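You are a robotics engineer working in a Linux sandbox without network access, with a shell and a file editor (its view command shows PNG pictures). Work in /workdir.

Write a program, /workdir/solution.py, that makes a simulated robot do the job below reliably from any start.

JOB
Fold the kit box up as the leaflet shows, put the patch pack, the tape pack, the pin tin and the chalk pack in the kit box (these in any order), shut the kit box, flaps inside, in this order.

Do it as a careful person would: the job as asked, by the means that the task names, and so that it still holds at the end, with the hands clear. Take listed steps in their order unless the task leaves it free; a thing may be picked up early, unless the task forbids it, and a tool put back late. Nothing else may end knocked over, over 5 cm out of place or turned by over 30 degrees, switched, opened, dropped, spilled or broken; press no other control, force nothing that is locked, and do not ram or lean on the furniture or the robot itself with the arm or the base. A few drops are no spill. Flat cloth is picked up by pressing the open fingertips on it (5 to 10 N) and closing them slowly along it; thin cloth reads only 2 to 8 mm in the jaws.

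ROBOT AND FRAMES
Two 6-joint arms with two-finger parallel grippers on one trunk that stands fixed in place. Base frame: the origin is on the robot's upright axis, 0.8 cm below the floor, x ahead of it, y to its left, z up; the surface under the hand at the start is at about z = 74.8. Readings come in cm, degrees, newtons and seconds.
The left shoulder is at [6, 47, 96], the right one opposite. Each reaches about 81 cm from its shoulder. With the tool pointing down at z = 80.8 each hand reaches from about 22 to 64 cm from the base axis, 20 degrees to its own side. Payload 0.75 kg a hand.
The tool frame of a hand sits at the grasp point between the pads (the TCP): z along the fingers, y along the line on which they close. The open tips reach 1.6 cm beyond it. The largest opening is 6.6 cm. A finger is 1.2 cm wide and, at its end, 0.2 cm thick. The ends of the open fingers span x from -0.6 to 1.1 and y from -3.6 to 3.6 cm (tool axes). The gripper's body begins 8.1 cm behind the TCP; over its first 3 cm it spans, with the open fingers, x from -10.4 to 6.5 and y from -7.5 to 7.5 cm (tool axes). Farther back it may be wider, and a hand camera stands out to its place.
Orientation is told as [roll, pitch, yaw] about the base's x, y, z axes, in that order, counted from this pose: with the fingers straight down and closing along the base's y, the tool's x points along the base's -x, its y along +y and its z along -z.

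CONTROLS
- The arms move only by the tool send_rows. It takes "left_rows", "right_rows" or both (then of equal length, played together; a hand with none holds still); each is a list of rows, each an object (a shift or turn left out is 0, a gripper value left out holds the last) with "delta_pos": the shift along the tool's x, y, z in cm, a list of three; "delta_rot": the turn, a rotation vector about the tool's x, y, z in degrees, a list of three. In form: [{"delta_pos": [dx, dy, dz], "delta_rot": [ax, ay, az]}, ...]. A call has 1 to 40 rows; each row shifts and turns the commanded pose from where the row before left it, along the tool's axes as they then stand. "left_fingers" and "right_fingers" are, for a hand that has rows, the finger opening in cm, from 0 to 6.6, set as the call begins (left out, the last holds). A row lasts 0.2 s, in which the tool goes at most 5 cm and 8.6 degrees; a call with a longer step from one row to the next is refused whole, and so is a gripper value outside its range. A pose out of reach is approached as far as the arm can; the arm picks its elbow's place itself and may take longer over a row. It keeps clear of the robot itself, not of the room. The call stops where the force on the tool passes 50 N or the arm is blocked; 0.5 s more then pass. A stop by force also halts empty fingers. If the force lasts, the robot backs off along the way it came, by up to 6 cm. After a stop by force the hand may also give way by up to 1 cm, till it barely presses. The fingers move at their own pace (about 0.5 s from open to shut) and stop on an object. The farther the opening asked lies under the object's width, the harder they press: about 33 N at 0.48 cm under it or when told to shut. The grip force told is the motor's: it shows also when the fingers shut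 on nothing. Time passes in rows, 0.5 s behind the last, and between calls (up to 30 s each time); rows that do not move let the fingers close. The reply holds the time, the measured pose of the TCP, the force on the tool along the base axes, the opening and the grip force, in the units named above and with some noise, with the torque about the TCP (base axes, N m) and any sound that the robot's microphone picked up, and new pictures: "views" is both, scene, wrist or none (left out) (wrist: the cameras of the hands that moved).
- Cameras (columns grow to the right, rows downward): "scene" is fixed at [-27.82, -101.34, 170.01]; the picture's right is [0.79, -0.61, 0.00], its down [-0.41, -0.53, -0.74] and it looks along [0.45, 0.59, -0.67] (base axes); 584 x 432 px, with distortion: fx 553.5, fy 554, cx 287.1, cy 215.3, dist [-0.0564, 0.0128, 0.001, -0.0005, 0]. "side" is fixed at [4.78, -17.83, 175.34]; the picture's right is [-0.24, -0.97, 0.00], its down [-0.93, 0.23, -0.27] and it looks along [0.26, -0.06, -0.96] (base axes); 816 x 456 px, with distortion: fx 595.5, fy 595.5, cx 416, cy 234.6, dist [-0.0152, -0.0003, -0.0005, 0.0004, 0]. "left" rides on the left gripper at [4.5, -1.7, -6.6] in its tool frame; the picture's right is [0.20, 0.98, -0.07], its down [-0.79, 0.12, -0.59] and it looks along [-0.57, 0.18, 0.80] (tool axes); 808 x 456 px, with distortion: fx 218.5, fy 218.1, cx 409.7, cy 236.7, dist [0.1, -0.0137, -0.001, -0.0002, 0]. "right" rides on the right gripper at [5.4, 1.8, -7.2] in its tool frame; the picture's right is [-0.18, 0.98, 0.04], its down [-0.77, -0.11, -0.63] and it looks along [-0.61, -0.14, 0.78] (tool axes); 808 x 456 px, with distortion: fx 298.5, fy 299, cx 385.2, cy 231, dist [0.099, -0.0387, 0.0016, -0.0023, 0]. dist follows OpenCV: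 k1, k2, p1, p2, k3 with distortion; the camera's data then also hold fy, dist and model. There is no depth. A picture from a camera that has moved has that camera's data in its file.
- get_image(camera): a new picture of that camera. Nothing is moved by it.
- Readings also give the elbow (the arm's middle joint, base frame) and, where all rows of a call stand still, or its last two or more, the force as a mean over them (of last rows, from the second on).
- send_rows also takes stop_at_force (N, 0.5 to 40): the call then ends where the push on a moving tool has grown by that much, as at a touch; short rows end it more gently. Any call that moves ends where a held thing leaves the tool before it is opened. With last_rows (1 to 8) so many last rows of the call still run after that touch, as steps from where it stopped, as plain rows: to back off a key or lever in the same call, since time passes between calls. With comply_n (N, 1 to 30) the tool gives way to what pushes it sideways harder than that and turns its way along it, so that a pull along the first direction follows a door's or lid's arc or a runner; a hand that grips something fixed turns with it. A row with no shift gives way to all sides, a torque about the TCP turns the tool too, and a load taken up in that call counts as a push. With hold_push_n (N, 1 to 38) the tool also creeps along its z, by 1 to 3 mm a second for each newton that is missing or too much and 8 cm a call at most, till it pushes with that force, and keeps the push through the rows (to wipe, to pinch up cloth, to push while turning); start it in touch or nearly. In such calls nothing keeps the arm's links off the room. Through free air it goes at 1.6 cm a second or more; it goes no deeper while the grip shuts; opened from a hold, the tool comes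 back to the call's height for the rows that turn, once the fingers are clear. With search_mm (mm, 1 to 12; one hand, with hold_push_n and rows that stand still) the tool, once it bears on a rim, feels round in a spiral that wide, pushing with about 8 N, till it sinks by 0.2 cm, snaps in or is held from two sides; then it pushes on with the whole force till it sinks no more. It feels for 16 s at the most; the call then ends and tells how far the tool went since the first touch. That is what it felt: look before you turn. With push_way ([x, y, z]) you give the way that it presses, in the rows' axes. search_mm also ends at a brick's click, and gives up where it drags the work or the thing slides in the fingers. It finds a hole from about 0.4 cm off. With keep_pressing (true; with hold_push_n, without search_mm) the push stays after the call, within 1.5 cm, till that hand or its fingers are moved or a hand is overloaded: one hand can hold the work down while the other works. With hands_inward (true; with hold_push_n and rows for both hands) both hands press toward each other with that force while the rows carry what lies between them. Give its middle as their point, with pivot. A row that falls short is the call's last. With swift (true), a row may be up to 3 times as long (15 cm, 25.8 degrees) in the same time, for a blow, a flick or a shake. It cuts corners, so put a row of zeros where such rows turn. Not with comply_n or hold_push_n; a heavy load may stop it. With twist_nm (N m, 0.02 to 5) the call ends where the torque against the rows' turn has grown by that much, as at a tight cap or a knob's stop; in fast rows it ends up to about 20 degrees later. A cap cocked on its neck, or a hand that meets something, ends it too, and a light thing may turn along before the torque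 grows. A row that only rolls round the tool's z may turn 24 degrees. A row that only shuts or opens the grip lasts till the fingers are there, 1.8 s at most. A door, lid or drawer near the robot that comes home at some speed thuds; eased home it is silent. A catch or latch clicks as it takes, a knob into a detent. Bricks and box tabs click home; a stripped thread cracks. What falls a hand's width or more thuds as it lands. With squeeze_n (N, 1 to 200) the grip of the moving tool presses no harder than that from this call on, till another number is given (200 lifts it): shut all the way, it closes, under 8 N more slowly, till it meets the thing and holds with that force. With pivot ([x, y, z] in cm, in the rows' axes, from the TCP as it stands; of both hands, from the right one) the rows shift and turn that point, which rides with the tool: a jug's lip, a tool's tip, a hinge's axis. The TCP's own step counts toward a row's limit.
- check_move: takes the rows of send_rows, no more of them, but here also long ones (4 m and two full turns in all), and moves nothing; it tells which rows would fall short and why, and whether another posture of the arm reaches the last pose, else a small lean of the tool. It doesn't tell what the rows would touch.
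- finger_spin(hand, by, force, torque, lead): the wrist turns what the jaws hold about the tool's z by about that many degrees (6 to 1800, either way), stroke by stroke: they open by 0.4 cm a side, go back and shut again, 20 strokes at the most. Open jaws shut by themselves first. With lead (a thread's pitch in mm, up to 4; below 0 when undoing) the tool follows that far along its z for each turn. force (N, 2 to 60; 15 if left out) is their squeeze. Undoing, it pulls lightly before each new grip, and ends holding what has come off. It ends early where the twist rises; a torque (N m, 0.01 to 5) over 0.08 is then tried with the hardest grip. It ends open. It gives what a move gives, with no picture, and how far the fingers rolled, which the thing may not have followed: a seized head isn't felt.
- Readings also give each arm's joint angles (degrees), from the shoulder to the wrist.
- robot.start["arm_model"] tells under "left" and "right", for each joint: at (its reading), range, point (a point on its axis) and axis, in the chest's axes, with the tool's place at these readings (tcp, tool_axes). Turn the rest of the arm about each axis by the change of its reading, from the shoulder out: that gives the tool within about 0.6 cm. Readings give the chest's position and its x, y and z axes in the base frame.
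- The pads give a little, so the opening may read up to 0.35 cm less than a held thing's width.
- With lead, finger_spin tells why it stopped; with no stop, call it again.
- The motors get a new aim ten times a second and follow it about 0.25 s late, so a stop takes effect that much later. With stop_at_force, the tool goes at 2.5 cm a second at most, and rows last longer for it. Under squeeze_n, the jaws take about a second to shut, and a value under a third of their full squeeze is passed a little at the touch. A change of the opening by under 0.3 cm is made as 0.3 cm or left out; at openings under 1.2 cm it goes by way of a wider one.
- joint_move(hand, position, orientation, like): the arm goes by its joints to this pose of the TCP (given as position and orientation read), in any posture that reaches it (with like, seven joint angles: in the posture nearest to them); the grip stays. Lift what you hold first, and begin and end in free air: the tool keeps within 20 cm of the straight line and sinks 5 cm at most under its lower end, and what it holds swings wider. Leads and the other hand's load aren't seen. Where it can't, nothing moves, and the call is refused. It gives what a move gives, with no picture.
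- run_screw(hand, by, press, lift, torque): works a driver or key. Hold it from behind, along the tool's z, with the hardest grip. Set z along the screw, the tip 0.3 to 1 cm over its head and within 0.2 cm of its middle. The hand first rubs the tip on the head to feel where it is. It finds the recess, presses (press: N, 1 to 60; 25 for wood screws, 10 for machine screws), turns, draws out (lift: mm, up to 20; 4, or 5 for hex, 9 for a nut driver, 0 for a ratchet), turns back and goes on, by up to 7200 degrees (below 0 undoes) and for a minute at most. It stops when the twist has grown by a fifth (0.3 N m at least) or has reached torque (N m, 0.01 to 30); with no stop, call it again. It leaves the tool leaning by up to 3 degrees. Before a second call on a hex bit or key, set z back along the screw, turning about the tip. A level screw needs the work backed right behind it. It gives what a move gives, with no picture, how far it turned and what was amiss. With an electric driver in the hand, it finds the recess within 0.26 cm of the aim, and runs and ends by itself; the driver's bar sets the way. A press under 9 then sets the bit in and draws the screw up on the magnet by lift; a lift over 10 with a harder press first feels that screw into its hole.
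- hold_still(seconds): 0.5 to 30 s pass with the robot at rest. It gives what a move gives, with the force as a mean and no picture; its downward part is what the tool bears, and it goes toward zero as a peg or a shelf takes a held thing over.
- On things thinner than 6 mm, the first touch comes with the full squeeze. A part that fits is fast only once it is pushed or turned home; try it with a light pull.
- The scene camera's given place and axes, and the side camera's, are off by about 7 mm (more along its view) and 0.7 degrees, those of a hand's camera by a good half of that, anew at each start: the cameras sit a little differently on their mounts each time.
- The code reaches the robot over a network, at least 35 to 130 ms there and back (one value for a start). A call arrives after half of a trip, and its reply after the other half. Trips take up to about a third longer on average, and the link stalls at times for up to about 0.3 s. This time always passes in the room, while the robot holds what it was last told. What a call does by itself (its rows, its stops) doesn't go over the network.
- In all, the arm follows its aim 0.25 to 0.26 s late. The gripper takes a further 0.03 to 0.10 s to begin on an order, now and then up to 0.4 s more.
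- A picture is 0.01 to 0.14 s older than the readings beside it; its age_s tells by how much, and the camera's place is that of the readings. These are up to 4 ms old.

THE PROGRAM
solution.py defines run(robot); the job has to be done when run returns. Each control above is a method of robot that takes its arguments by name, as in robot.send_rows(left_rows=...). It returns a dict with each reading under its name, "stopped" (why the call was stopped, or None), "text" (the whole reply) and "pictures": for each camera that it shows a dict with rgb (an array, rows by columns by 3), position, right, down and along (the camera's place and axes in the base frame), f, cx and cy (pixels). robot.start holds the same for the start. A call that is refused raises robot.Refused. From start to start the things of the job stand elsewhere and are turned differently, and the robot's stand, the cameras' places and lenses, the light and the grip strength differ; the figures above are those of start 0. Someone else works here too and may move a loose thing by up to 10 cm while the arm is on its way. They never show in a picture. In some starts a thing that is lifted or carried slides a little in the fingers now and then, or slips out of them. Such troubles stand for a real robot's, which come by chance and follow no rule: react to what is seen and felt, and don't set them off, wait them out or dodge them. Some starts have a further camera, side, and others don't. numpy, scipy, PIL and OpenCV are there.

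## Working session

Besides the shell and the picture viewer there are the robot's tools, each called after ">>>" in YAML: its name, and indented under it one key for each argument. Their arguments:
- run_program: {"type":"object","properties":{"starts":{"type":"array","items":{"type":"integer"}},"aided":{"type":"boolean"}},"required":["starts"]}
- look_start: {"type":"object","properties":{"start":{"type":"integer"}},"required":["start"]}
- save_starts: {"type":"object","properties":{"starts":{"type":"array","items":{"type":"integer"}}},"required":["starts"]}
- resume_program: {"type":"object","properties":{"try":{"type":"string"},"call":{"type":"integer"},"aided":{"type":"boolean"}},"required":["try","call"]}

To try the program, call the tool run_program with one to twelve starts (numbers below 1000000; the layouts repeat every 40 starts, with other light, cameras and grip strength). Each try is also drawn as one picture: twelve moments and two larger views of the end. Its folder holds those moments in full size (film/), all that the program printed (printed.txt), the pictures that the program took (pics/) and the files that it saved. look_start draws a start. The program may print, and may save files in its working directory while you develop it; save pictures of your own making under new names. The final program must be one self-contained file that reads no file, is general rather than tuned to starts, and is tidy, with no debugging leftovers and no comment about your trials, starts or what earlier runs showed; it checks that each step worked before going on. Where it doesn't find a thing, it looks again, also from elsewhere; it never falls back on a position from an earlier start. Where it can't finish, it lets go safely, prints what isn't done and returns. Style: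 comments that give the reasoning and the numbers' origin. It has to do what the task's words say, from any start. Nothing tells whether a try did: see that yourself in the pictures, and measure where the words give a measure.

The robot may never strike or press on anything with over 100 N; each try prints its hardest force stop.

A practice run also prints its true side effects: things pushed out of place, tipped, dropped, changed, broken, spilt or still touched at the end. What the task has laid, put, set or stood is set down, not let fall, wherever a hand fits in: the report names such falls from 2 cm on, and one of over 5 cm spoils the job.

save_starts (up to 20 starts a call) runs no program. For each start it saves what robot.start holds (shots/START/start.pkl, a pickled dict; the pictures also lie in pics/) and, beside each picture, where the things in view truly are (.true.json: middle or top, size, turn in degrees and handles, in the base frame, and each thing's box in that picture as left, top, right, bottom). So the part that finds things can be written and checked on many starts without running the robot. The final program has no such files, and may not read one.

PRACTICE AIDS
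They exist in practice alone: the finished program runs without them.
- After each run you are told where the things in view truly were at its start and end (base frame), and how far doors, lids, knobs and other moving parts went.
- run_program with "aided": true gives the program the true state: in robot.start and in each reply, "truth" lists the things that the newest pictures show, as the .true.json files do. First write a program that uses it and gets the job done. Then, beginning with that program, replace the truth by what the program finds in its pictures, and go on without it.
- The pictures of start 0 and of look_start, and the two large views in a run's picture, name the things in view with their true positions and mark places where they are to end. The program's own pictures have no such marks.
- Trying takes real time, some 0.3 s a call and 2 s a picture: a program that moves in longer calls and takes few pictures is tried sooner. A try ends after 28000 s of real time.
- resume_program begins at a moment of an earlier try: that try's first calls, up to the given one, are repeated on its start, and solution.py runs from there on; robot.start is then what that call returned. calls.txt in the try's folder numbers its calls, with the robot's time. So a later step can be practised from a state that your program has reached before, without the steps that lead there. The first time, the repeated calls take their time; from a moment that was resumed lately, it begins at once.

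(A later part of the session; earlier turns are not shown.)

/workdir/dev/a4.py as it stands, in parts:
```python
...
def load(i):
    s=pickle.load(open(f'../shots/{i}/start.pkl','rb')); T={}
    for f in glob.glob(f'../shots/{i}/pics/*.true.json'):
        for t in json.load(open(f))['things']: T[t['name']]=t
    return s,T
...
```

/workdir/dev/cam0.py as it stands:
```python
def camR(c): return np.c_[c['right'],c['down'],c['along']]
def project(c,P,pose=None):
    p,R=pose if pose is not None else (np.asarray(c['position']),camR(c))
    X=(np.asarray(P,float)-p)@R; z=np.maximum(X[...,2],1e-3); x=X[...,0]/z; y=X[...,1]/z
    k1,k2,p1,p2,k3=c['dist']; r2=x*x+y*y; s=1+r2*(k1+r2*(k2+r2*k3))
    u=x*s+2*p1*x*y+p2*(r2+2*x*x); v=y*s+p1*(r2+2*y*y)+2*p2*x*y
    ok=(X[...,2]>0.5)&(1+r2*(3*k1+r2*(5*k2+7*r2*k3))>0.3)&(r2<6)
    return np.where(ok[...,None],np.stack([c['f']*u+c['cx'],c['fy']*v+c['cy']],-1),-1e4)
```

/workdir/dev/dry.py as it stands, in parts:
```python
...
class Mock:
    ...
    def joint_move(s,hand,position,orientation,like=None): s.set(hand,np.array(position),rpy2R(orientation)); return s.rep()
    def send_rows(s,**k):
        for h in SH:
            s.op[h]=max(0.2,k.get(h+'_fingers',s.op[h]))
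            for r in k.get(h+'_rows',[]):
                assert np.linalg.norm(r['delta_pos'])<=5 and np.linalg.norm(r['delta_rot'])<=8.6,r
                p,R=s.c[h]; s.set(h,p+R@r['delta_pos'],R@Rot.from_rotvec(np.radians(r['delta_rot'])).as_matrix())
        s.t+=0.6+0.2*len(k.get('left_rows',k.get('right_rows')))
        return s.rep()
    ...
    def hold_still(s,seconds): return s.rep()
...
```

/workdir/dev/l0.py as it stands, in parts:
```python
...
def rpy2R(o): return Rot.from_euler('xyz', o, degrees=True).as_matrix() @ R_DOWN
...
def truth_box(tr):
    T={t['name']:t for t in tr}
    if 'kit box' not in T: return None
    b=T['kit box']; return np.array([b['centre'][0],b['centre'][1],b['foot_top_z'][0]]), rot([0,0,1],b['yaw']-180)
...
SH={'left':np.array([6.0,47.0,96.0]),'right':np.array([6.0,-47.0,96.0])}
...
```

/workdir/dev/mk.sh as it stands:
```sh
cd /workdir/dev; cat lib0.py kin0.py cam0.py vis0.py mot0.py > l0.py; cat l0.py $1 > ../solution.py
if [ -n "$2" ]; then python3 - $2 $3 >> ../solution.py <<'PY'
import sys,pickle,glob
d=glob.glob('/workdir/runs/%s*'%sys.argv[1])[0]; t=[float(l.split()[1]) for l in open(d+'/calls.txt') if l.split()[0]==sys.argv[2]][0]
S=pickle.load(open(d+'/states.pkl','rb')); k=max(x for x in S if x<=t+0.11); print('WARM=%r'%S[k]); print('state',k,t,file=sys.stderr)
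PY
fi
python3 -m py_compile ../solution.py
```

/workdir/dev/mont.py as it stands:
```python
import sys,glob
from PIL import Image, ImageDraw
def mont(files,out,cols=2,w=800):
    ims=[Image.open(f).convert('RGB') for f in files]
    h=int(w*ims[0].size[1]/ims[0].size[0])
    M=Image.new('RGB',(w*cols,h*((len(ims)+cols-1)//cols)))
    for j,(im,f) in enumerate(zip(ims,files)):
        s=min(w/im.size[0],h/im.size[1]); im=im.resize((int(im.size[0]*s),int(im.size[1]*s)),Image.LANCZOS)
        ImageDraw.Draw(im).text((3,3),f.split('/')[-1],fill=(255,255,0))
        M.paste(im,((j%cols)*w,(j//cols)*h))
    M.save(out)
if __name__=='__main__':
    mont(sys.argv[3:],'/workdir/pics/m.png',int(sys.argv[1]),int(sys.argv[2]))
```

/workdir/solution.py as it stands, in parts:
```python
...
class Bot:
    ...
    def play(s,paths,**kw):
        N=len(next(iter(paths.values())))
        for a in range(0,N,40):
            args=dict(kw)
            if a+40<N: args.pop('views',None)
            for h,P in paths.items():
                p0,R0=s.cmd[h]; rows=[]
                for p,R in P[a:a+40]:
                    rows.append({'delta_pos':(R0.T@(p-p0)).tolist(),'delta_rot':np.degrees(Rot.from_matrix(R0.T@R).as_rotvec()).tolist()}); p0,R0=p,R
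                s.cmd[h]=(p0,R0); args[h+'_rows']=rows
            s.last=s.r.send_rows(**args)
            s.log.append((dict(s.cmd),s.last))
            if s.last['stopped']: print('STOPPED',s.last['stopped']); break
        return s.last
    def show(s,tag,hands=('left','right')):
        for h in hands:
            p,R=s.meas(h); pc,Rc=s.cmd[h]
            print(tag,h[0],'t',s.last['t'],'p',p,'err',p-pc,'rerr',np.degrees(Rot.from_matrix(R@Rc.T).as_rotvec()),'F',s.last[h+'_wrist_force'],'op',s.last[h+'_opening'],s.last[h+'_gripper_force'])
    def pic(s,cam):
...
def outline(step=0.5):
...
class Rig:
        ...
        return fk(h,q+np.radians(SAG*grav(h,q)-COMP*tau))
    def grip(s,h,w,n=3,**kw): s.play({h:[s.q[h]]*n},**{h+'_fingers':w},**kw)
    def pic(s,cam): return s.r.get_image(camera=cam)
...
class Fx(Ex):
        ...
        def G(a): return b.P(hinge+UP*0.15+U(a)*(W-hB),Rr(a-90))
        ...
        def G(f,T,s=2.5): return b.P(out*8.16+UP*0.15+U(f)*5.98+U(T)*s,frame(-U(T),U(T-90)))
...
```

```bash
cd /workdir/dev; cat top.py a4.py; cat a8.py a7.py; python3 top.py 0 3 7 12 18 23 26 30 35 38
```

```text
import sys
from l0 import *
from a4 import load
def topview(i,s=3.0):
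    st,T=load(i); o,B=truth_box(list(T.values())); c=st['pictures']['side']
    ys=np.arange(50,-75,-1/s); xs=np.arange(85,0,-1/s); X,Y=np.meshgrid(xs,ys,indexing='ij')
    uv=project(c,np.stack([X,Y,np.full_like(X,o[2])],-1)).astype(np.float32)
    im=cv2.remap(np.ascontiguousarray(c['rgb'][...,::-1]),uv[...,0],uv[...,1],cv2.INTER_LINEAR)
    c=st['pictures']['scene']; uv2=project(c,np.stack([X,Y,np.full_like(X,o[2])],-1)).astype(np.float32)
    im2=cv2.remap(np.ascontiguousarray(c['rgb'][...,::-1]),uv2[...,0],uv2[...,1],cv2.INTER_LINEAR); m=im.sum(2)==0; im[m]=im2[m]
    px=lambda p:(int((50-p[1])*s),int((85-p[0])*s))
    for h in SH: cv2.circle(im,px(SH[h]),int(56*s),(255,255,0),1)
    cv2.putText(im,str(i),(4,16),0,0.6,(0,0,255),2)
    return im
if __name__=='__main__':
    I=[int(a) for a in sys.argv[1:]]; ims=[topview(i) for i in I]
    cv2.imwrite('../pics/m.png',np.vstack([np.hstack(ims[k:k+5]) for k in range(0,len(ims),5)]))
from l0 import *
import json,glob
def load(i):
    s=pickle.load(open(f'../shots/{i}/start.pkl','rb')); T={}
    for f in glob.glob(f'../shots/{i}/pics/*.true.json'):
        for t in json.load(open(f))['things']: T[t['name']]=t
    return s,T
if __name__=='__main__':
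    S=10
    Y,X=np.meshgrid(np.arange(-36*S,22*S+1)/S,np.arange(-16*S,16*S+1)/S)
    ims=[]
    for i in range(40):
        s,T=load(i); o,B=truth_box(T.values()); c=s['pictures']['side']
        print(i,[(k[:2],v['model'][0],int(v['f']),v['dist'][:2].tolist()) for k,v in s['pictures'].items() if k in('left','right') or v['model']!='radial']) if i<12 or any(v['model']!='radial' for v in s['pictures'].values()) else 0
        uv=project(c,o+np.stack([X,Y,X*0+0.3],-1)@B.T).astype(np.float32)
        ims.append(cv2.remap(c['rgb'],uv[...,0],uv[...,1],cv2.INTER_CUBIC))
    ref=ims[1][...,0].astype(np.float32); out=[];Ws=[]
    for im in ims:
        g=im[...,0].astype(np.float32)
        try:
            W=np.eye(2,3,dtype=np.float32)
            m=cv2.erode((im[...,1]>np.percentile(im[...,1],90)*0.42).astype(np.uint8),np.ones((9,9)))
            m=cv2.morphologyEx(m,cv2.MORPH_CLOSE,np.ones((21,21)))
            for bl in (21,5): cc,W=cv2.findTransformECC(ref,g,W,cv2.MOTION_AFFINE,(3,60,1e-6),m,bl)
            if cc>0.85: out.append(cv2.warpAffine(g/np.percentile(g,85),W,g.shape[::-1],flags=cv2.INTER_CUBIC|cv2.WARP_INVERSE_MAP)); Ws.append(W)
        except cv2.error: pass
    W=np.median(Ws,0); print(len(out),W)
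    A=cv2.warpAffine(np.percentile(out,60,axis=0).astype(np.float32),W*3,(580*3,320*3),flags=cv2.INTER_CUBIC)
    A=cv2.cvtColor(np.clip((A-0.3)*330,0,255).astype(np.uint8),cv2.COLOR_GRAY2BGR)
    for y in range(-36,23):
        for x in range(-16,17): cv2.circle(A,((y+36)*30,(x+16)*30),2 if x%5==0 and y%5==0 else 1,(0,0,255),-1)
        if y%5==0: cv2.putText(A,str(y),((y+36)*30-8,15),0,0.5,(0,255,255))
    for x in range(-15,16,5): cv2.putText(A,str(x),(0,(x+16)*30+4),0,0.5,(0,255,255))
    cv2.imwrite('../pics/p.png',A)
from l0 import *
import sys
P0,N0,I0=outline(); ALL=pickle.load(open('cal.pkl','rb'))
def rv(x): return cv2.Rodrigues(np.radians(x))[0]
for (st,h),V in ALL.items():
    for v in V: v['g']=grav(h,v['q'])
    mp=np.mean([v['R'].T@(v['c']['position']-v['p']) for v in V],0); mR=Rot.from_matrix([v['R'].T@camR(v['c']) for v in V]).mean().as_matrix()
    for v in V: v['mp'],v['mR']=mp,mR
def campose(h,v,x):
    p,R=fk(h,v['q']+np.radians(x[:6]+x[6:12]*v['g']+x[21:27]*np.tanh(v['g']/0.03))); p=p+x[18:21]
    return p+R@(v['mp']+x[12:15]),R@rv(x[15:18])@v['mR']
def res(st,X):
    out=[]
    for k,h in enumerate(SH):
        for v in ALL[st,h]:
            P=v['o']+X[54:57]+P0[v['ok']]@(v['B']@Rz(np.radians(X[57]))).T
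            out.append(np.sum((project(v['c'],P,campose(h,v,X[k*27:k*27+27]))-v['m'][v['ok']])*v['n'][v['ok']],1))
    return out
E={}
for name,sd in (('off+cam',[3]*6+[1e-3]*6+[.4]*3+[.5]*3+[1e-3]*9),('+flex',[3]*6+[.5,.5,.5,3,3,3]+[.4]*3+[.5]*3+[1e-3]*9),('+base',[3]*6+[.5,.5,.5,3,3,3]+[.4]*3+[.5]*3+[1]*3+[1e-3]*6),('+lash',[3]*6+[.5,.5,.5,3,3,3]+[.4]*3+[.5]*3+[1e-3]*3+[.5]*6)):
  sd=np.array(sd*2+[.05,.05,.05,.3]); print(name)
  for st in (21,23,35):
    X=np.zeros(58)
    for loss,fs in (('soft_l1',3),('cauchy',1)): X=least_squares(lambda X:np.r_[np.concatenate(res(st,X)),X/sd*np.where(sd<0.01,1,1)],X,loss=lambda z:(lambda t,n:np.where(np.arange(len(z))<len(z)-58,[2*(t**.5-1),t**-.5,-.5*t**-1.5],[z,z*0+1,z*0]))(1+z,0),f_scale=fs/2,max_nfev=15).x
    r=res(st,X); print(st,'med',np.array([np.median(np.abs(np.concatenate(r[k*14:k*14+14]))) for k in (0,1)]),X[54:])
    for k in (0,1): x=X[k*27:k*27+27]; print('  ',x[:6],x[7:11],x[12:15],x[15:18],x[18:21] if name=='+base' else x[24:27] if name=='+lash' else '')
from l0 import *
import sys
P0,N0,I0=outline()
ALL={}
for st in (21,23,35):
  L=pickle.load(open(f'../runs/005_start{st}/log.pkl','rb'))
  for h in SH:
    V=[r for c,r in L if h in r['pictures']]; o,B=[x for x in (truth_box(r['truth']) for r in V) if x][0]
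    P=o+P0@B.T; N=N0@B.T
    mx=np.max([cv2.GaussianBlur(r['pictures'][h]['rgb'],(0,0),1).max(2) for r in V],0); bad=cv2.dilate((mx<100).astype(np.uint8),np.ones((9,9)))
    out=[];ims=[]
    for r in V:
        c=r['pictures'][h]; img=cv2.GaussianBlur(c['rgb'][...,0].astype(np.float32),(0,0),0.7)
        p,R=np.array(r[h+'_position']),rpy2R(r[h+'_orientation'])
        def pose(x): dR=Rot.from_rotvec(np.radians(x[3:])).as_matrix(); return p+x[:3]+dR@(c['position']-p),dR@camR(c)
        x=np.zeros(6)
        for rg in (40,30,20,12,8,5,3,3):
            ok,m,n=find_edges(c,img,bad,P,N,pose(x),rg)
            s=least_squares(lambda x:np.r_[np.sum((project(c,P[ok],pose(x))-m[ok])*n[ok],1),x*[3,3,3,.4,.4,.4]*rg/8],x,loss='cauchy',f_scale=rg/5); x=s.x
        sd=np.sqrt(np.diag(np.linalg.inv(s.jac.T@s.jac)))
        q=ik(h,p,R,joints(h,r)); H=Rz(q[0]).T
        if st==21: print(h[0],np.degrees(q).astype(int),ok.sum(),'%.2f'%np.median(np.abs(s.fun)),H@x[:3],H@x[3:],sd[[0,3]])
        out.append(dict(c={k:v for k,v in c.items()},q=q,p=p,R=R,ok=ok,m=m,n=n,o=o,B=B,x=x,bad=bad))
        im=c['rgb'][...,::-1].copy()
        for u,k in zip(project(c,P,pose(x)),ok): cv2.circle(im,tuple(np.round(u).astype(int)),2,(255,0,0) if k else (0,0,255),-1)
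        ims.append(im)
    ALL[st,h]=out
pickle.dump(ALL,open('cal.pkl','wb'))
```

View /workdir/pics/m.png

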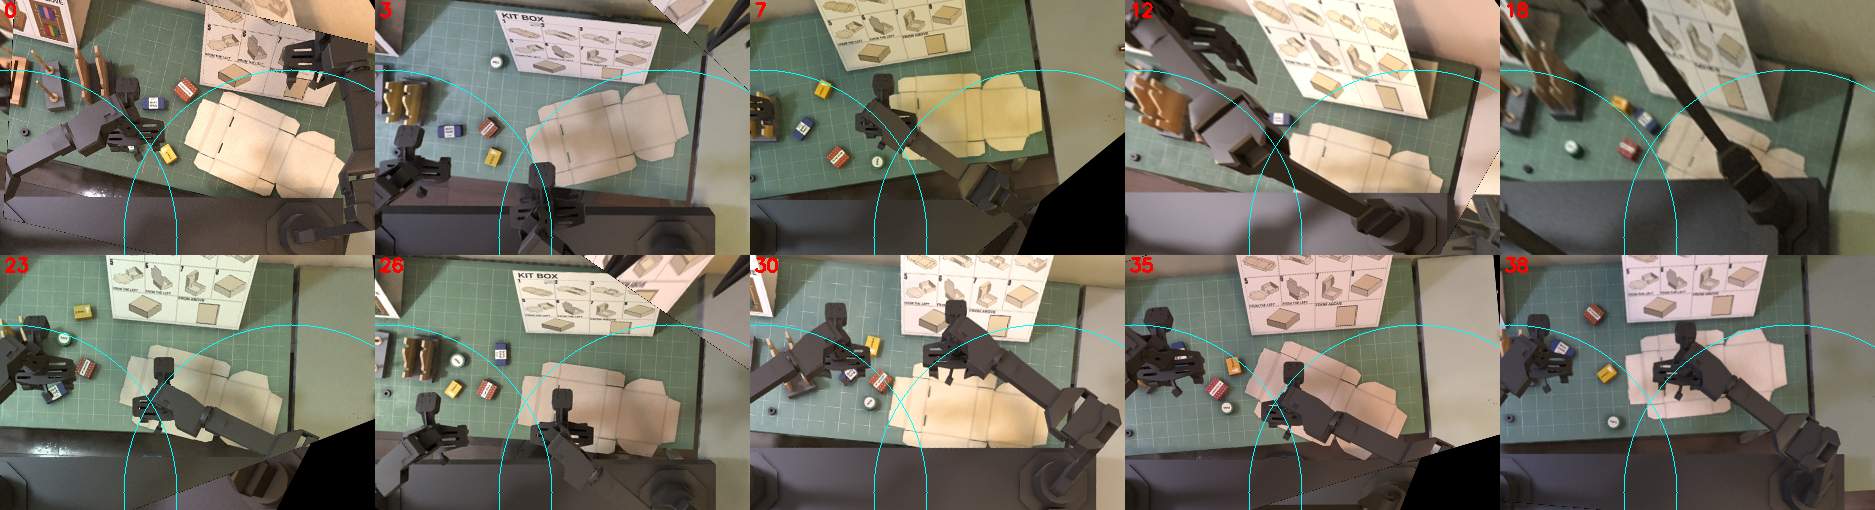

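```bash
cd /workdir
for r in 020 023 024 025; do echo $r; grep -B1 -A1 '^drag' runs/${r}_start21/printed.txt | cut -c1-110 | head -9; done; cd dev; python3 - <<'E'
from a4 import *
D=[]
for i in range(40):
    s,T=load(i); o,B=truth_box(list(T.values())); r=[]
    for n in ('patch pack','tape pack','pin tin','chalk pack'):
        if n in T: c=np.array(T[n]['centre'][:2]); r.append(min(np.linalg.norm(c-SH[h][:2]) for h in SH))
    D+=r
    L=T.get('leaflet')
    if i<3: print(L)
    if i in (0,12,18,30,35): print(i,o,[ (n,T[n]['centre'][:2],T[n]['foot_top_z'][1]) for n in T if not n.startswith('kit') and 'foot_top_z' in T[n]])
print(np.sort(D)[::-1][:50].round(0),len(D))
print({k:(v if not hasattr(v,'shape') or v.size<10 else v.shape) for k,v in s['pictures']['left'].items()})
print([(int(load(i)[0]['pictures']['left']['f']),int(load(i)[0]['pictures']['right']['f'])) for i in range(0,40,3)])
for i in (0,5,9,14):
  s,T=load(i)
  for h in SH:
    c=s['pictures'][h]; R=rpy2R(s[h+'_orientation']); print(h,R.T@(np.array(c['position'])-s[h+'_position']),R.T@c['along'],c['rgb'].shape,s[h+'_position'])
E
```

```text
020
drag 6.59 0.0 [3. 5. 2.] [-0.48  0.32 -0.07] 
drag 6.55 0.1 [2. 6. 6.] [-0.71  0.49 -0.12] 
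drag 6.54 0.0 [2. 6. 9.] [-0.78  0.67 -0.11] 
drag 6.57 0.1 [ 1.  6. 10.] [-0.74  0.82 -0.09] 
  see box [38.1, -19.1, 73.6] y174.0 t0
023
  see box [37.2, -19.4, 73.6] y174.0 t0 lbe=75 lfe=75 ls=77 rbe=76 rfe=79 rs=75
drag 6.52 0.0 [ 1. -5. 11.] [ 0.78 -0.78 -0.07] 
drag 6.5 0.2 [ 0. -6. 14.] [ 1.01 -0.85 -0.09] 
drag 6.5 0.1 [ 0. -8. 14.] [ 1.05 -0.77 -0.12] 
drag 6.5 0.1 [ 0. -6. 12.] [ 1.25 -0.82 -0.07] 
  see box [36.1, -8.4, 73.6] y176.0 t0 iw=74 lbe=75 lfe=75 ls=77 rbe=76 rfe=79 rs=75 wt=4
024
  see box [37.3, -20.3, 73.6] y174.0 t0 fw=20 iw=75 lbe=75 lfe=76 ls=76 rbe=76 rfe=79 rs=75 wt=4
drag 6.52 0.1 [-1. -7. 13.] [ 0.65 -0.79 -0.07] 
drag 6.5 0.0 [ 0. -6. 14.] [ 0.96 -0.89 -0.09] 
drag 6.52 0.1 [ 1. -6. 13.] [ 0.91 -0.81 -0.06] 
drag 6.5 0.2 [ 1. -7. 15.] [ 1.14 -0.85 -0.04] 
drag 6.5 0.2 [ 0. -8. 14.] [ 1.18 -0.83 -0.05] 
  see box [35.1, -8.5, 73.6] y175.0 t0 fw=22 iw=75 lbe=75 lfe=75 ls=76 rbe=76 rfe=79 rs=75 wt=4
025
  see box [37.2, -20.4, 73.6] y174.0 t0 fw=20 iw=75 lbe=75 lfe=76 ls=76 rbe=76 rfe=79 rs=75 wt=4
drag 6.5 0.1 [-1. -7. 12.] [ 0.65 -0.84 -0.07] 
drag 6.5 0.0 [ 1. -7. 13.] [ 0.9  -1.04 -0.07] 
drag 6.5 0.0 [ 1. -5. 12.] [ 1.06 -0.97 -0.09] 
drag 6.48 0.1 [ 1. -7. 15.] [ 1.25 -1.13 -0.11] 
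drag 6.5 0.0 [ 1. -8. 16.] [ 1.37 -1.06 -0.09] 
  see box [35.5, -8.7, 73.6] y175.0 t0 fw=22 iw=75 lbe=75 lfe=75 ls=76 rbe=76 rfe=79 rs=75 wt=4
{'name': 'leaflet', 'centre': [62.1, -38.5, 88.1], 'size': [42.0, 19.3, 26.5], 'yaw': -100.0, 'tilt': 0, 'foot_top_z': [74.8, 101.3], 'box': [-49, 224, 141, 493]}
0 [ 36.8 -32.   74.8] [('patch pack', [53.9, -11.6], 76.8), ('tape pack', [49.6, -1.1], 76.6), ('pin tin', [35.9, 6.1], 76.9), ('chalk pack', [33.0, -5.8], 76.6), ('leaflet', [62.1, -38.5], 101.3)]
{'name': 'leaflet', 'centre': [62.8, -26.4, 86.6], 'size': [42.0, 19.3, 26.5], 'yaw': -102.0, 'tilt': 0, 'foot_top_z': [73.3, 99.8], 'box': [-19, 102, 315, 434]}
None
12 [ 28.  -21.8  74.3] [('patch pack', [40.2, 22.3], 76.4), ('tape pack', [44.9, -2.0], 76.2), ('pin tin', [39.5, 7.2], 76.3), ('chalk pack', [32.8, 17.4], 76.2), ('side wall', [46.4, 34.6], 84.5), ('leaflet', [58.7, -31.5], 100.9), ('slotted block', [45.9, 31.9], 76.6)]
18 [ 34.5 -20.8  73.1] [('patch pack', [36.9, 8.1], 74.9), ('tape pack', [46.3, 2.1], 75.0), ('pin tin', [37.3, 26.7], 75.2), ('chalk pack', [51.7, 10.5], 75.1), ('leaflet', [61.1, -21.2], 99.6)]
30 [ 32.8 -16.3  73.4] [('patch pack', [41.6, 6.4], 75.6), ('tape pack', [44.4, 16.3], 75.2), ('pin tin', [34.5, 10.0], 75.4), ('chalk pack', [53.2, 9.2], 75.2), ('side wall', [46.2, 31.8], 84.4)]
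35 [ 40.1 -10.4  73.1] [('patch pack', [41.3, 19.3], 75.2), ('tape pack', [52.4, 31.6], 75.0), ('pin tin', [35.0, 16.0], 75.2), ('chalk pack', [48.7, 13.9], 75.1)]
[69. 69. 68. 67. 67. 66. 66. 65. 65. 65. 65. 64. 63. 63. 63. 63. 62. 62. 62. 62. 62. 61. 61. 61. 61. 60. 60. 60. 60. 60. 60. 60. 59. 59. 59. 59. 59. 58. 58. 58. 58. 58. 58. 57. 57. 56. 56. 55. 55.
 55.] 160
{'position': array([ 22.16,   8.84, 112.83]), 'right': array([-0.32,  0.95,  0.02]), 'down': array([0.77, 0.24, 0.59]), 'along': array([ 0.55,  0.2 , -0.81]), 'f': 243.3, 'cx': 406.9, 'cy': 241.4, 'fy': 244.0, 'dist': array([ 0.1 , -0.02,  0.  ,  0.  ,  0.  ]), 'model': 'radial', 'age_s': 0.035, 'rgb': (456, 808, 3)}
[(218, 298), (240, 254), (216, 277), (258, 241), (257, 220), (244, 296), (279, 256), (318, 198), (216, 217), (203, 217), (262, 234), (246, 300), (225, 217), (243, 263)]
left [ 4.54 -1.72 -6.6 ] [-0.57  0.18  0.8 ] (456, 808, 3) [28.7, -1.3, 97.59]
right [ 5.37  1.67 -7.05] [-0.61 -0.14  0.78] (456, 808, 3) [42.35, -41.79, 103.44]
left [ 4.79 -1.84 -7.21] [-0.56  0.1   0.82] (456, 808, 3) [34.28, 23.97, 102.0]
right [ 4.7   1.15 -6.73] [-0.5  -0.2   0.84] (456, 808, 3) [33.36, -11.3, 105.01]
left [ 5.02 -0.95 -7.14] [-0.56  0.21  0.8 ] (456, 808, 3) [36.11, 21.0, 103.93]
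right [ 4.74  0.91 -6.78] [-0.57 -0.08  0.82] (456, 808, 3) [37.71, -17.54, 97.71]
left [ 5.59 -1.53 -6.99] [-0.54  0.09  0.84] (456, 808, 3) [40.63, 20.23, 99.44]
right [ 5.28  0.87 -7.07] [-0.54 -0.19  0.82] (456, 808, 3) [38.68, -15.36, 97.89]
```

```bash
cd /workdir/dev; python3 mont.py 3 584 $(for i in 0 3 12 18 26 35; do echo ../shots/$i/pics/*scene.png; done)
```

```text
(no output)
```

View /workdir/pics/m.png

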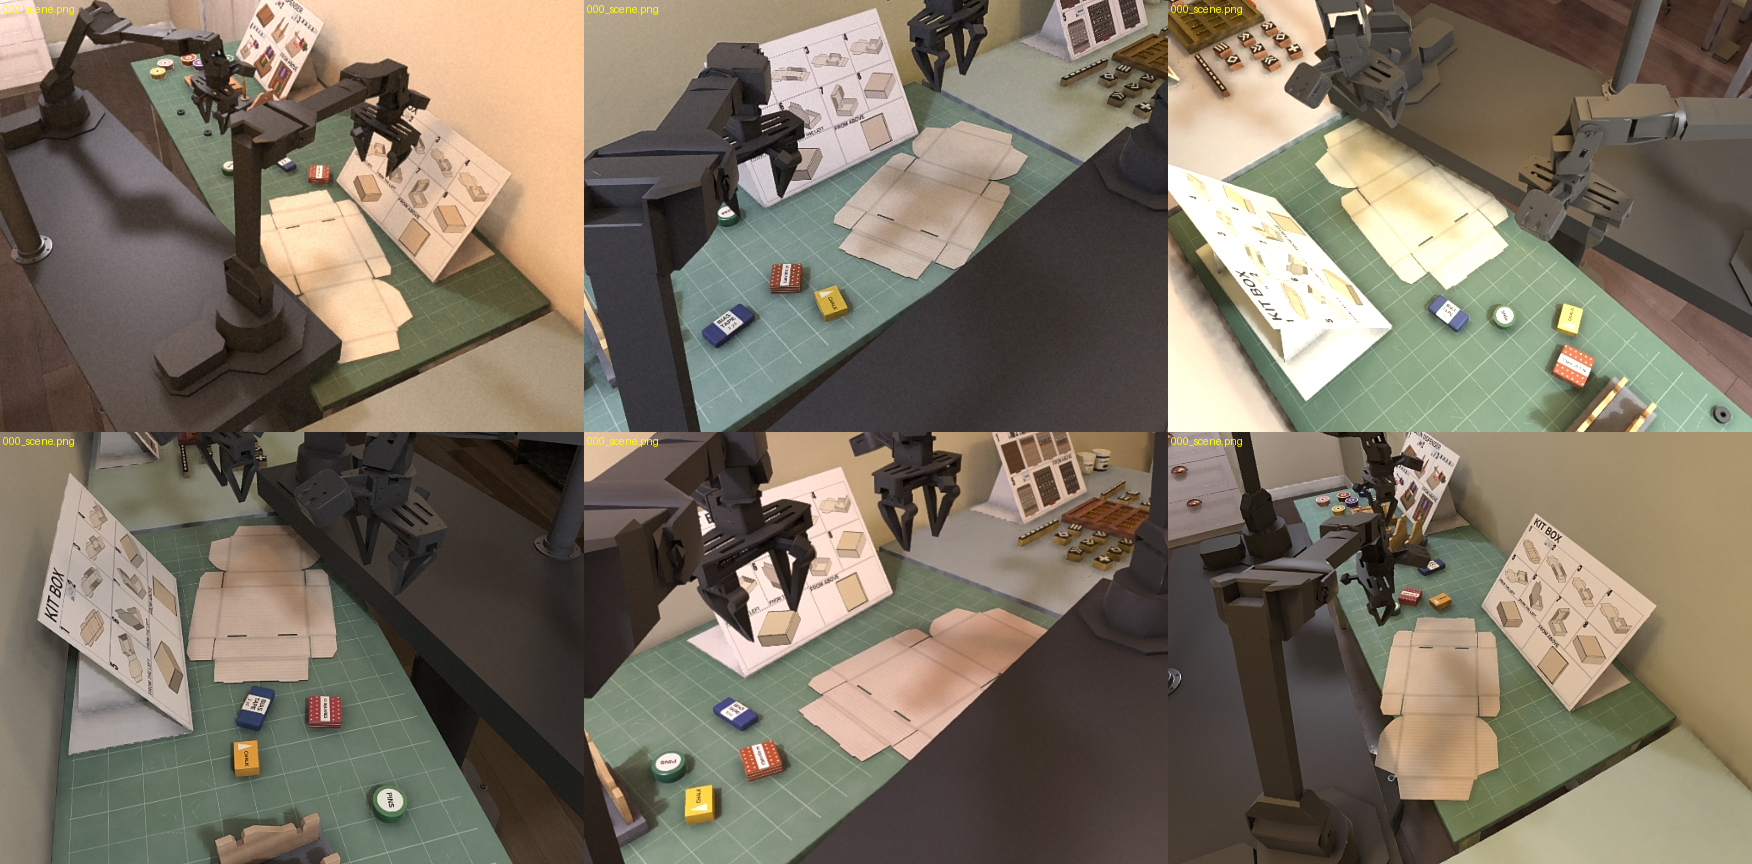

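```bash
mkdir -p /workdir/src; cd /workdir/src
cat > p1.py <<'E'
"""Fold the kit box, pack the four things and shut the lid with its flaps inside.

Lengths are in cm, angles in degrees (joint vectors in radians), forces in N.
A pose is (point, axes); a hand's point lies midway between its fingertips.

The box frame has its origin on the table under the middle of the floor panel,
Y towards the front wall and X towards the side wall that is farther from the robot.

Three properties of the card shape every step:
  * A crease keeps about 0.6 of the largest angle it was held at, so a panel that
    has to stand upright is bent to about 150 degrees first.
  * Card edges stick on the fingers (friction about 1.3), so a finger follows the
    arc of the panel that it moves and is never meant to slide on it.
  * The blank slides under a fraction of a newton, so a finger always holds it down.
"""
from collections import namedtuple
from itertools import product

import cv2
import numpy as np
from scipy import ndimage
from scipy.spatial.transform import Rotation

HANDS = ("left", "right")
EX, EY, UP = np.eye(3)
OPEN = 6.6


class Setback(Exception):
    """A step did not go as it should; it can be tried again after a new look."""


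# ---------------------------------------------------------------- geometry

def cos(degrees):
    return np.cos(np.radians(degrees))


def sin(degrees):
    return np.sin(np.radians(degrees))


def norm(v):
    return np.linalg.norm(v, axis=-1)


def unit(v):
    v = np.asarray(v, float)
    return v / (norm(v)[..., None] + 1e-12)


def other(hand):
    return HANDS[hand == "left"]


def about(index, radians):
    """Rotation matrices about the x, y or z axis (index 0, 1, 2), for any array of angles."""
    i, j = (index + 1) % 3, (index + 2) % 3
    R = np.zeros(np.shape(radians) + (3, 3))
    R[..., index, index] = 1
    R[..., i, i] = R[..., j, j] = np.cos(radians)
    R[..., j, i] = np.sin(radians)
    R[..., i, j] = -R[..., j, i]
    return R


def turn(axis, degrees):
    return cv2.Rodrigues(np.radians(degrees) * np.asarray(axis, float))[0]


def frame(z, y):
    """Tool axes with the fingers along z, closing as nearly as possible along y."""
    z = unit(z)
    y = unit(y - z * np.dot(y, z))
    return np.column_stack([np.cross(y, z), y, z])


def turn_between(a, b):
    """Rotation vector from pose a to pose b, in a's axes and in degrees."""
    return np.degrees(Rotation.from_matrix(a[1].T @ b[1]).as_rotvec())


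def blend(a, b, t):
    return a[0] + (b[0] - a[0]) * t, a[1] @ turn(turn_between(a, b), t)


def steps_between(a, b, shift, degrees):
    return max(1, int(np.ceil(max(norm(b[0] - a[0]) / shift, norm(turn_between(a, b)) / degrees))))


def shifted(pose, by):
    return pose[0] + by, pose[1]


def wrapped(degrees, period=360):
    return (degrees + period / 2) % period - period / 2


# ---------------------------------------------------------------- the arms

# Link geometry, as robot.start["arm_model"] gives it.
SHOULDER = {"left": np.array([6.0, 47.0, 96.0]), "right": np.array([6.0, -47.0, 96.0])}
UPPER_ARM, FOREARM, WRIST_TO_TIP, TCP_TO_TIP = 30.585, 30.0, 21.63, 1.65
UPPER_ARM_CRANK = np.radians(11.23)
FLANGE = np.array([[0, 0, 1.0], [0, 1, 0], [-1, 0, 0]])
POINTING_DOWN = np.diag([-1.0, 1.0, -1.0])
READING_SIGN = {"left": np.array([-1, 1, 1, -1, 1, -1]), "right": np.ones(6)}

# Working range of the joints: a little inside their limits, and with the wrist bent
# by 12 degrees or more, since its two rolls swing wildly when it is straight.
JOINT_LOW = np.array([-100, -95, 5, -110, 12, -172])
JOINT_HIGH = np.array([100, 68, 165, 110, 123, 172])

# How far each joint trails its command, identified from commanded against read angles:
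# degrees per N m of outer load, degrees per N m of own weight, and the friction band.
JOINT_GIVE = np.array([0.8, 0.15, 0.12, 0.85, 0.32, 3.5])
JOINT_SAG = np.array([0, -0.152, -0.114, -0.75, -0.3, 0])
JOINT_BAND = np.array([0.1, 0.166, 0.38, 0.18, 0.23, 0.2])
JOINT_BAND_PER_LOAD = np.array([0, 0.094, 0, 0, 0, 0])

# Spheres (x, y, z, radius; tool axes, from the fingertips) that cover the gripper's body:
# finger rail, bracket on the -x side, camera on the +x side, motor and wrist.
BODY = np.array([
    (0, 5.5, -11.5, 2.2), (0, -5.5, -11.5, 2.2), (0, 2.2, -12, 2.7), (0, -2.2, -12, 2.7),
    (-8.7, 0, -13.3, 2.9), (-5, 0, -14, 2.3), (5, 1.4, -8.8, 1.5), (5, -1.4, -8.8, 1.5),
    (3, 0, -11.5, 2.0), (0, 0, -16.5, 3.2), (0, 0, -21.6, 3.6)])


def hand_spheres(opening):
    """BODY followed by spheres along the two tapered fingers."""
    fingers = [(0, side * (opening / 2 + out), z, radius) for side in (1, -1)
               for out, z, radius in ((0.9, -8, 1.9), (0.7, -5, 1.7), (0.3, -2, 0.9))]
    return np.vstack([BODY, fingers])


def carried_by(pose, points):
    """Points given in the axes of a pose (or of an array of poses), in the outer frame."""
    return pose[0][..., None, :] + points[..., :3] @ np.swapaxes(pose[1], -1, -2)


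def chain(hand, q):
    """The hand's pose, and a point on each joint's axis with that axis."""
    waist = about(2, q[0])
    elbow = SHOULDER[hand] + (waist @ about(1, q[1] + UPPER_ARM_CRANK))[:, 2] * UPPER_ARM
    forearm = waist @ about(1, q[1] + q[2] - np.pi / 2)
    wrist = elbow + forearm[:, 0] * FOREARM
    rolled = forearm @ about(0, q[3])
    axes = rolled @ about(1, q[4]) @ about(0, q[5]) @ FLANGE
    points = np.array([SHOULDER[hand], SHOULDER[hand], elbow, wrist, wrist, wrist])
    lines = np.array([UP, waist[:, 1], waist[:, 1], forearm[:, 0], rolled[:, 1], axes[:, 2]])
    return (wrist + axes[:, 2] * WRIST_TO_TIP, axes), points, lines


def forward(hand, q):
    return chain(hand, q)[0]


def inverse(hand, pose):
    """Joint angles for a pose (or an array of poses), and the room left in cm.

    The room is negative out of reach; 4 degrees to a joint's limit count as 1 cm.
    """
    point, axes = pose
    wrist = point - axes[..., 2] * WRIST_TO_TIP - SHOULDER[hand]
    out, span = norm(wrist[..., :2]), norm(wrist)
    waist = np.arctan2(wrist[..., 1], wrist[..., 0])
    corner = (UPPER_ARM ** 2 + span ** 2 - FOREARM ** 2) / (2 * UPPER_ARM * span)
    lean = np.arctan2(out, wrist[..., 2]) - np.arccos(np.clip(corner, -1, 1))
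    dip = np.arctan2(UPPER_ARM * np.cos(lean) - wrist[..., 2], out - UPPER_ARM * np.sin(lean))
    M = about(1, -dip) @ about(2, -waist) @ axes @ FLANGE.T
    shoulder = lean - UPPER_ARM_CRANK
    q = np.stack([waist, shoulder, dip - shoulder + np.pi / 2,
                  np.arctan2(M[..., 1, 0], -M[..., 2, 0]), np.arccos(np.clip(M[..., 0, 0], -1, 1)),
                  np.arctan2(M[..., 0, 1], M[..., 0, 2])], axis=-1)
    to_limits = np.minimum(np.degrees(q) - JOINT_LOW, JOINT_HIGH - np.degrees(q)).min(axis=-1)
    return q, np.minimum(to_limits / 4, UPPER_ARM + FOREARM - 0.6 - span)


def weight_torques(pose, points, lines):
    """Torque (N m) of the arm's own weight about each joint, from three lumped masses."""
    lumps = ((1, 0.8, 0.3 * points[1] + 0.7 * points[2]),
             (2, 0.75, 0.4 * points[2] + 0.6 * points[3]),
             (5, 0.75, points[3] + pose[1] @ [-1, 0, 8]))
    torques = np.zeros(6)
    for last, mass, centre in lumps:
        torques[:last + 1] += force_torques(centre, -UP * mass * 9.81, points, lines)[:last + 1]
    return torques


def force_torques(at, force, points, lines):
    return np.sum(np.cross((at - points) / 100, force) * lines, axis=1)


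def read_pose(reply, hand):
    axes = Rotation.from_euler("xyz", reply[hand + "_orientation"], degrees=True).as_matrix()
    axes = axes @ POINTING_DOWN
    return reply[hand + "_position"] + axes[:, 2] * TCP_TO_TIP, axes


class Arm:
    """One arm's calibration, and the command that makes its soft joints end up at their aim."""

    def __init__(self, hand, reply):
        self.hand = hand
        self.offset = np.zeros(6)            # true joint angles minus read ones
        self.sent = read_pose(reply, hand)   # the pose that the robot was last told
        self.q = inverse(hand, self.sent)[0]  # the joint readings aimed at
        self.way = np.zeros(6)               # direction in which each joint last moved
        self.trim = np.zeros(6)              # degrees added after a look at the readings
        self.force = np.zeros(3)             # force that the fingertips are to exert

    def pose(self):
        return forward(self.hand, self.q + self.offset)

    def solve(self, pose):
        q, room = inverse(self.hand, pose)
        if room < -0.5:
            raise Setback(f"a pose is out of the {self.hand} hand's reach")
        return q - self.offset

    def command_for(self, q):
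        """Aim at q and return the pose to send: q plus sag, friction band and load."""
        change = np.degrees(q - self.q)
        self.q = q
        self.way = np.clip(self.way + change / 0.1, -1, 1)
        self.trim *= np.exp(-np.abs(change).max() / 15)
        pose, points, lines = chain(self.hand, q)
        weight = weight_torques(pose, points, lines)
        lag = (JOINT_SAG * weight + self.way * (JOINT_BAND + JOINT_BAND_PER_LOAD * np.abs(weight))
               + JOINT_GIVE * force_torques(pose[0], self.force, points, lines) + self.trim)
        return forward(self.hand, q + np.radians(lag))


class Drive:
    """Moves both hands through true poses, and keeps the latest readings."""

    def __init__(self, robot):
        self.robot = robot
        self.reply = robot.start
        self.arms = {hand: Arm(hand, robot.start) for hand in HANDS}
        self.clicks = 0

    def aim(self, hand):
        return self.arms[hand].pose()

    def joints(self, hand):
        return inverse(hand, read_pose(self.reply, hand))[0]

    def at(self, hand):
        return forward(hand, self.joints(hand) + self.arms[hand].offset)

    def opening(self, hand):
        return self.reply[hand + "_opening"]

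    def push(self, hand):
        return self.reply[hand + "_wrist_force"][2]

    def take(self, reply):
        self.reply = reply
        self.clicks += sum(line.count("click") for line in reply["text"].split("\n")
                           if line.startswith("heard"))

    def wait(self, seconds):
        self.take(self.robot.hold_still(seconds=seconds))

    def play(self, tracks, **options):
        """Run joint tracks of equal length, cut into rows of legal size and calls of 40."""
        rows = {hand: [] for hand in tracks}
        for qs in zip(*tracks.values()):
            legs = {hand: (self.arms[hand].sent, self.arms[hand].command_for(q))
                    for hand, q in zip(tracks, qs)}
            count = max(steps_between(a, b, 4.5, 8.4) for a, b in legs.values())
            for hand, (a, b) in legs.items():
                poses = [blend(a, b, i / count) for i in range(count + 1)]
                rows[hand] += [{"delta_pos": (p[1].T @ (n[0] - p[0])).tolist(),
                                "delta_rot": turn_between(p, n).tolist()}
                               for p, n in zip(poses, poses[1:])]
                self.arms[hand].sent = b
        for first in range(0, max(map(len, rows.values())), 40):
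            part = {hand + "_rows": rows[hand][first:first + 40] for hand in tracks}
            self.take(self.robot.send_rows(**part, **options))
            if self.reply["stopped"]:
                for hand in tracks:
                    self.start_from_readings(hand)
                raise Setback(f"the move was stopped ({self.reply['stopped']})")

    def start_from_readings(self, hand):
        """After a stop the robot holds the pose that it has got to."""
        arm = self.arms[hand]
        arm.force, arm.way, arm.trim = np.zeros(3), np.zeros(6), np.zeros(6)
        arm.q = self.joints(hand)
        arm.sent = arm.command_for(arm.q)

    def move_both(self, paths, step=2.5, degrees=6.5, still=0, **options):
        """Go straight through lists of poses, at most step cm and so many degrees a row."""
        paths = {hand: [self.aim(hand)] + path for hand, path in paths.items()}
        tracks = {hand: [] for hand in paths}
        for legs in zip(*(zip(path, path[1:]) for path in paths.values())):
            count = max(steps_between(a, b, step, degrees) for a, b in legs)
            for hand, (a, b) in zip(paths, legs):
                tracks[hand] += [self.arms[hand].solve(blend(a, b, (i + 1) / count))
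                                 for i in range(count)]
        self.play({hand: track + track[-1:] * still for hand, track in tracks.items()}, **options)

    def move(self, hand, *poses, fingers=None, **options):
        if fingers is not None:
            options[hand + "_fingers"] = float(np.clip(fingers, 0, OPEN))
        self.move_both({hand: list(poses) or [self.aim(hand)]}, **options)

    def rise(self, hand, height, **options):
        """Take the load off the fingertips, then go straight up as far as the arm reaches."""
        self.arms[hand].force = np.zeros(3)
        poses = [shifted(self.aim(hand), UP * h) for h in np.linspace(0, height, 5)]
        self.move(hand, *[p for p in poses if inverse(hand, p)[1] > -0.5], step=4, **options)

    def settle(self, hand):
        """In free air, trim away what the lag model has missed (down to about 1 mm)."""
        arm = self.arms[hand]
        for _ in range(3):
            miss = norm(self.at(hand)[0] - arm.pose()[0])
            if miss < 0.1:
                return
            if miss > 1.2:
                raise Setback(f"the {hand} hand is held {miss:.1f} cm off its aim")
            error = np.degrees(arm.q - self.joints(hand))
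            reverses = (error * arm.way < 0) & (np.abs(error) > 0.12)
            arm.way[reverses] = np.sign(error[reverses])
            arm.trim += 0.7 * error
            self.move(hand)

    def keep_push(self, hand, newtons):
        """Correct the downward push of the next move by what the last reading lacks."""
        force = self.arms[hand].force
        force[2] = np.clip(force[2] - 0.7 * (newtons - self.push(hand)), -2 * newtons, 0)

    def press(self, hand, pose, newtons):
        """From just above a surface: line up, touch down and bear on it."""
        self.move(hand, shifted(pose, UP * 0.7))
        self.settle(hand)
        self.move(hand, pose, step=0.35)
        self.arms[hand].force = -UP * 0.7 * newtons
        for _ in range(4):
            self.move(hand)
            if self.push(hand) > 0.85 * newtons:
                return
            self.keep_push(hand, newtons)
        if self.push(hand) < 0.5 * newtons:
            raise Setback(f"the {hand} hand found nothing to press on")

    def resend(self, hand):
        """Rows are relative, so tell the robot the absolute pose again whenever it is safe."""
        arm = self.arms[hand]
        point, axes = arm.sent
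        angles = Rotation.from_matrix(axes @ POINTING_DOWN).as_euler("xyz", degrees=True)
        posture = np.insert(np.degrees(arm.q) * READING_SIGN[hand], 2, 0)
        try:
            self.take(self.robot.joint_move(
                hand=hand, position=(point - axes[:, 2] * TCP_TO_TIP).tolist(),
                orientation=angles.tolist(), like=posture.tolist()))
        except self.robot.Refused:
            pass
        if norm(self.at(hand)[0] - arm.pose()[0]) > 1.5:
            self.start_from_readings(hand)
            raise Setback(f"the {hand} hand did not get where it was sent")


E
cat > p2.py <<'E'
# ---------------------------------------------------------------- the box

CARD = 0.3   # thickness; every crease turns about the middle of it
WALL = 5.3   # height of all four walls

# A panel hangs on its parent by a crease that lies `at` cm from the middle in direction
# `out`. The outlines are the die-cut of the flat blank, measured in top views.
Panel = namedtuple("Panel", "parent out at width outline")


def die_cut():
    def mirrored(*half):
        return list(half) + [(-x, y) for x, y in half[::-1]]

    panels = {
        "floor": Panel(None, EY, 0, 0, mirrored((8.65, -8.16), (8.65, 8.16))),
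        "front": Panel("floor", EY, 8.16, WALL, mirrored((8.7, 8.16), (8.7, 13.46))),
        "rim": Panel("front", EY, 13.46, 0.68, mirrored((8.4, 13.46), (8.4, 14.14))),
        "inner": Panel("rim", EY, 14.14, 5.06, mirrored((8.4, 14.14), (8.05, 19.2))),
        "back": Panel("floor", -EY, 8.16, WALL, mirrored((8.55, -13.45), (8.55, -8.16))),
        "lid": Panel("back", -EY, 13.45, 15.35, mirrored((8.2, -28.8), (8.2, -13.45))),
        "tuck": Panel("lid", -EY, 28.8, 4.5, mirrored((6.5, -33.3), (7.6, -28.8)))}
    ear = [(8.95, 7.85), (13.75, 7.85), (13.75, 11.9), (12.7, 13.8), (8.95, 13.8)]
    wing = [(8.2, -14.1), (9.0, -14.4), (10.2, -15.4), (11.5, -17.1), (12.6, -19.0),
            (12.6, -26.4), (8.2, -28.1)]
    side = [(8.65, -7.85), (13.95, -7.85), (13.95, 7.85), (8.65, 7.85)]
    tab = [(3.1, 19.2), (6.4, 19.2), (6.3, 19.5), (3.2, 19.5)]
    for name, s in (("far", 1), ("near", -1)):
        wall = name + " side"
        panels[wall] = Panel("floor", s * EX, 8.65, WALL, np.multiply(side, (s, 1)))
        panels[name + " front ear"] = Panel(wall, EY, 7.81, 6.0, np.multiply(ear, (s, 1)))
        panels[name + " back ear"] = Panel(wall, -EY, 7.81, 6.0, np.multiply(ear, (s, -1)))
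        panels[name + " wing"] = Panel("lid", s * EX, 8.2, 4.4, np.multiply(wing, (s, 1)))
        panels[name + " tab"] = Panel("inner", EY, 19.2, 0.3, np.multiply(tab, (s, 1)))
    return panels


PANELS = die_cut()


def panel_sides(outline):
    """Start, end and outward normal of each side of a convex outline."""
    starts = np.column_stack([outline, np.zeros(len(outline))])
    ends = np.roll(starts, -1, axis=0)
    normals = unit(np.cross(ends - starts, UP))
    outward = np.sign(np.sum(normals * (starts - starts.mean(axis=0)), axis=1))
    return starts, ends, normals * outward[:, None]


SIDES = [panel_sides(panel.outline) for panel in PANELS.values()]


def edge_samples(spacing=0.7):
    """Along both faces of every panel's rim: panel number, point, rim normal, face normal."""
    rows = []
    for number, sides in enumerate(SIDES):
        for start, end, normal in zip(*sides):
            count = round(norm(end - start) / spacing)
            for i, face in product(range(count), (1, -1)):
                point = start + (end - start) * (i + 0.5) / count + UP * CARD * (face > 0)
                rows.append((number, point, normal, UP * face))
    return [np.array(column) for column in zip(*rows)]


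EDGE_PANEL, EDGE_POINT, EDGE_NORMAL, EDGE_FACE = edge_samples()


def panel_poses(angles):
    """For each panel, the pose that takes points of the flat blank into the box frame."""
    poses = {None: (np.zeros(3), np.eye(3))}
    for name, panel in PANELS.items():
        crease = panel.out * panel.at + UP * CARD / 2
        bend = turn([panel.out[1], -panel.out[0], 0], angles[name])
        point, axes = poses[panel.parent]
        poses[name] = point + axes @ (crease - bend @ crease), axes @ bend
    del poses[None]
    return poses


def folded_edges(angles):
    """The edge samples of the folded card in the box frame: points, rim and face normals."""
    points, axes = (np.array(part)[EDGE_PANEL] for part in zip(*panel_poses(angles).values()))
    at, normal, face = (np.einsum("nij,nj->ni", axes, v) for v in (EDGE_POINT, EDGE_NORMAL, EDGE_FACE))
    return points + at, normal, face


def card_cloud(angles):
    """Points all over the folded card (rims, and two rings inside them), for clearances."""
    points = folded_edges(angles)[0]
    middles = np.array([points[EDGE_PANEL == n].mean(axis=0) for n in range(len(PANELS))])[EDGE_PANEL]
    return np.vstack([points[::4], (0.3 * middles + 0.7 * points)[::8], (0.7 * middles + 0.3 * points)[::16]])


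def first_card_hit(angles, eye, points):
    """Where the rays from eye through points first meet card (1 = at the point, inf = never)."""
    first = np.full(len(points), np.inf)
    for (origin, axes), (starts, _, normals) in zip(panel_poses(angles).values(), SIDES):
        source, rays = (eye - origin) @ axes, (points - eye) @ axes
        t = (CARD / 2 - source[2]) / (rays[:, 2] + 1e-12)
        inside = ((source + rays * t[:, None]) @ normals.T <= np.sum(starts * normals, axis=1)).all(axis=1)
        first = np.where(inside & (t > 0), np.minimum(first, t), first)
    return first


def place_pose(place, table):
    """Pose of the box frame for a place (x, y, turn) or an array of places."""
    place = np.asarray(place, float)
    point = place.copy()
    point[..., 2] = table
    return point, about(2, np.radians(place[..., 2]))


class Box:
    """What is known of the box: where it lies and how far each crease is bent."""

    def __init__(self, table):
        self.table = table
        self.place = None
        self.angles = dict.fromkeys(PANELS, 0.0)

    def pose(self):
        return place_pose(self.place, self.table)

    def to_world(self, pose):
        origin, axes = self.pose()
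        return origin + axes @ pose[0], axes @ pose[1]

    def to_box(self, points):
        origin, axes = self.pose()
        return (points - origin) @ axes


E
cat > /tmp/t.py <<'E'
def run(robot):
    import re,pickle,time
    d=Drive(robot); h='right'; out=[]
    for hand in HANDS:
        a=d.arms[hand]; d.play({hand:[a.q+(a.solve((np.array([30,40 if hand=='left' else -30,100.]),POINTING_DOWN))-a.q)*t for t in np.linspace(0.1,1,10)]}); d.resend(hand); print(d.at(hand)[0])
    print(d.reply['text'])
    def chk(P):
        P=[(p-R[:,2]*1.65,R) for p,R in [d.arms[h].sent]+P]
        return robot.check_move(right_rows=[{'delta_pos':(a[1].T@(c[0]-a[0])).tolist(),'delta_rot':turn_between(a,c).tolist()} for a,c in zip(P,P[1:])])['text']
    t0=time.time()
    for w in (6.6,0):
      d.move(h,fingers=w,still=4)
      for z in (70,74,77,81,84):
        for yaw,tilt in ((0,0),(90,0),(160,0),(90,25),(0,25),(90,-25),(45,0)):
            R=turn(EY,tilt)@turn(UP,yaw)@POINTING_DOWN
            P=[(np.array([34,-15,z+0.]),R)]+[(np.array([x,-15,z+0.]),R) for x in np.arange(33.5,14.9,-0.5)]
            t=chk(P); out.append((w,z,yaw,tilt,R,t))
    print(time.time()-t0); print(out[8][-1][:500]); pickle.dump(out,open('chk.pkl','wb'))
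    out=[]
    d.move('left',(np.array([30,2,95.]),POINTING_DOWN)); d.move(h,fingers=6.6,still=4)
    for yl in (0,-90,60):
      d.move('left',(np.array([30,2,95.]),turn(UP,yl)@POINTING_DOWN))
      for yaw,tilt in ((0,0),(90,0),(-90,0),(-90,20),(45,20),(0,30)):
        R=turn(EX,tilt)@turn(UP,yaw)@POINTING_DOWN
        t=chk([(np.array([30,y,95.]),R) for y in np.arange(-24,-4.4,0.5)]); out.append((d.at('left'),R,t))
    pickle.dump(out,open('chk2.pkl','wb'))
E
cat p1.py p2.py /tmp/t.py > ../solution.py; python3 -c "
import runpy; G=runpy.run_path('../solution.py'); print(len(G['EDGE_POINT']))"
```

```text
1668
```

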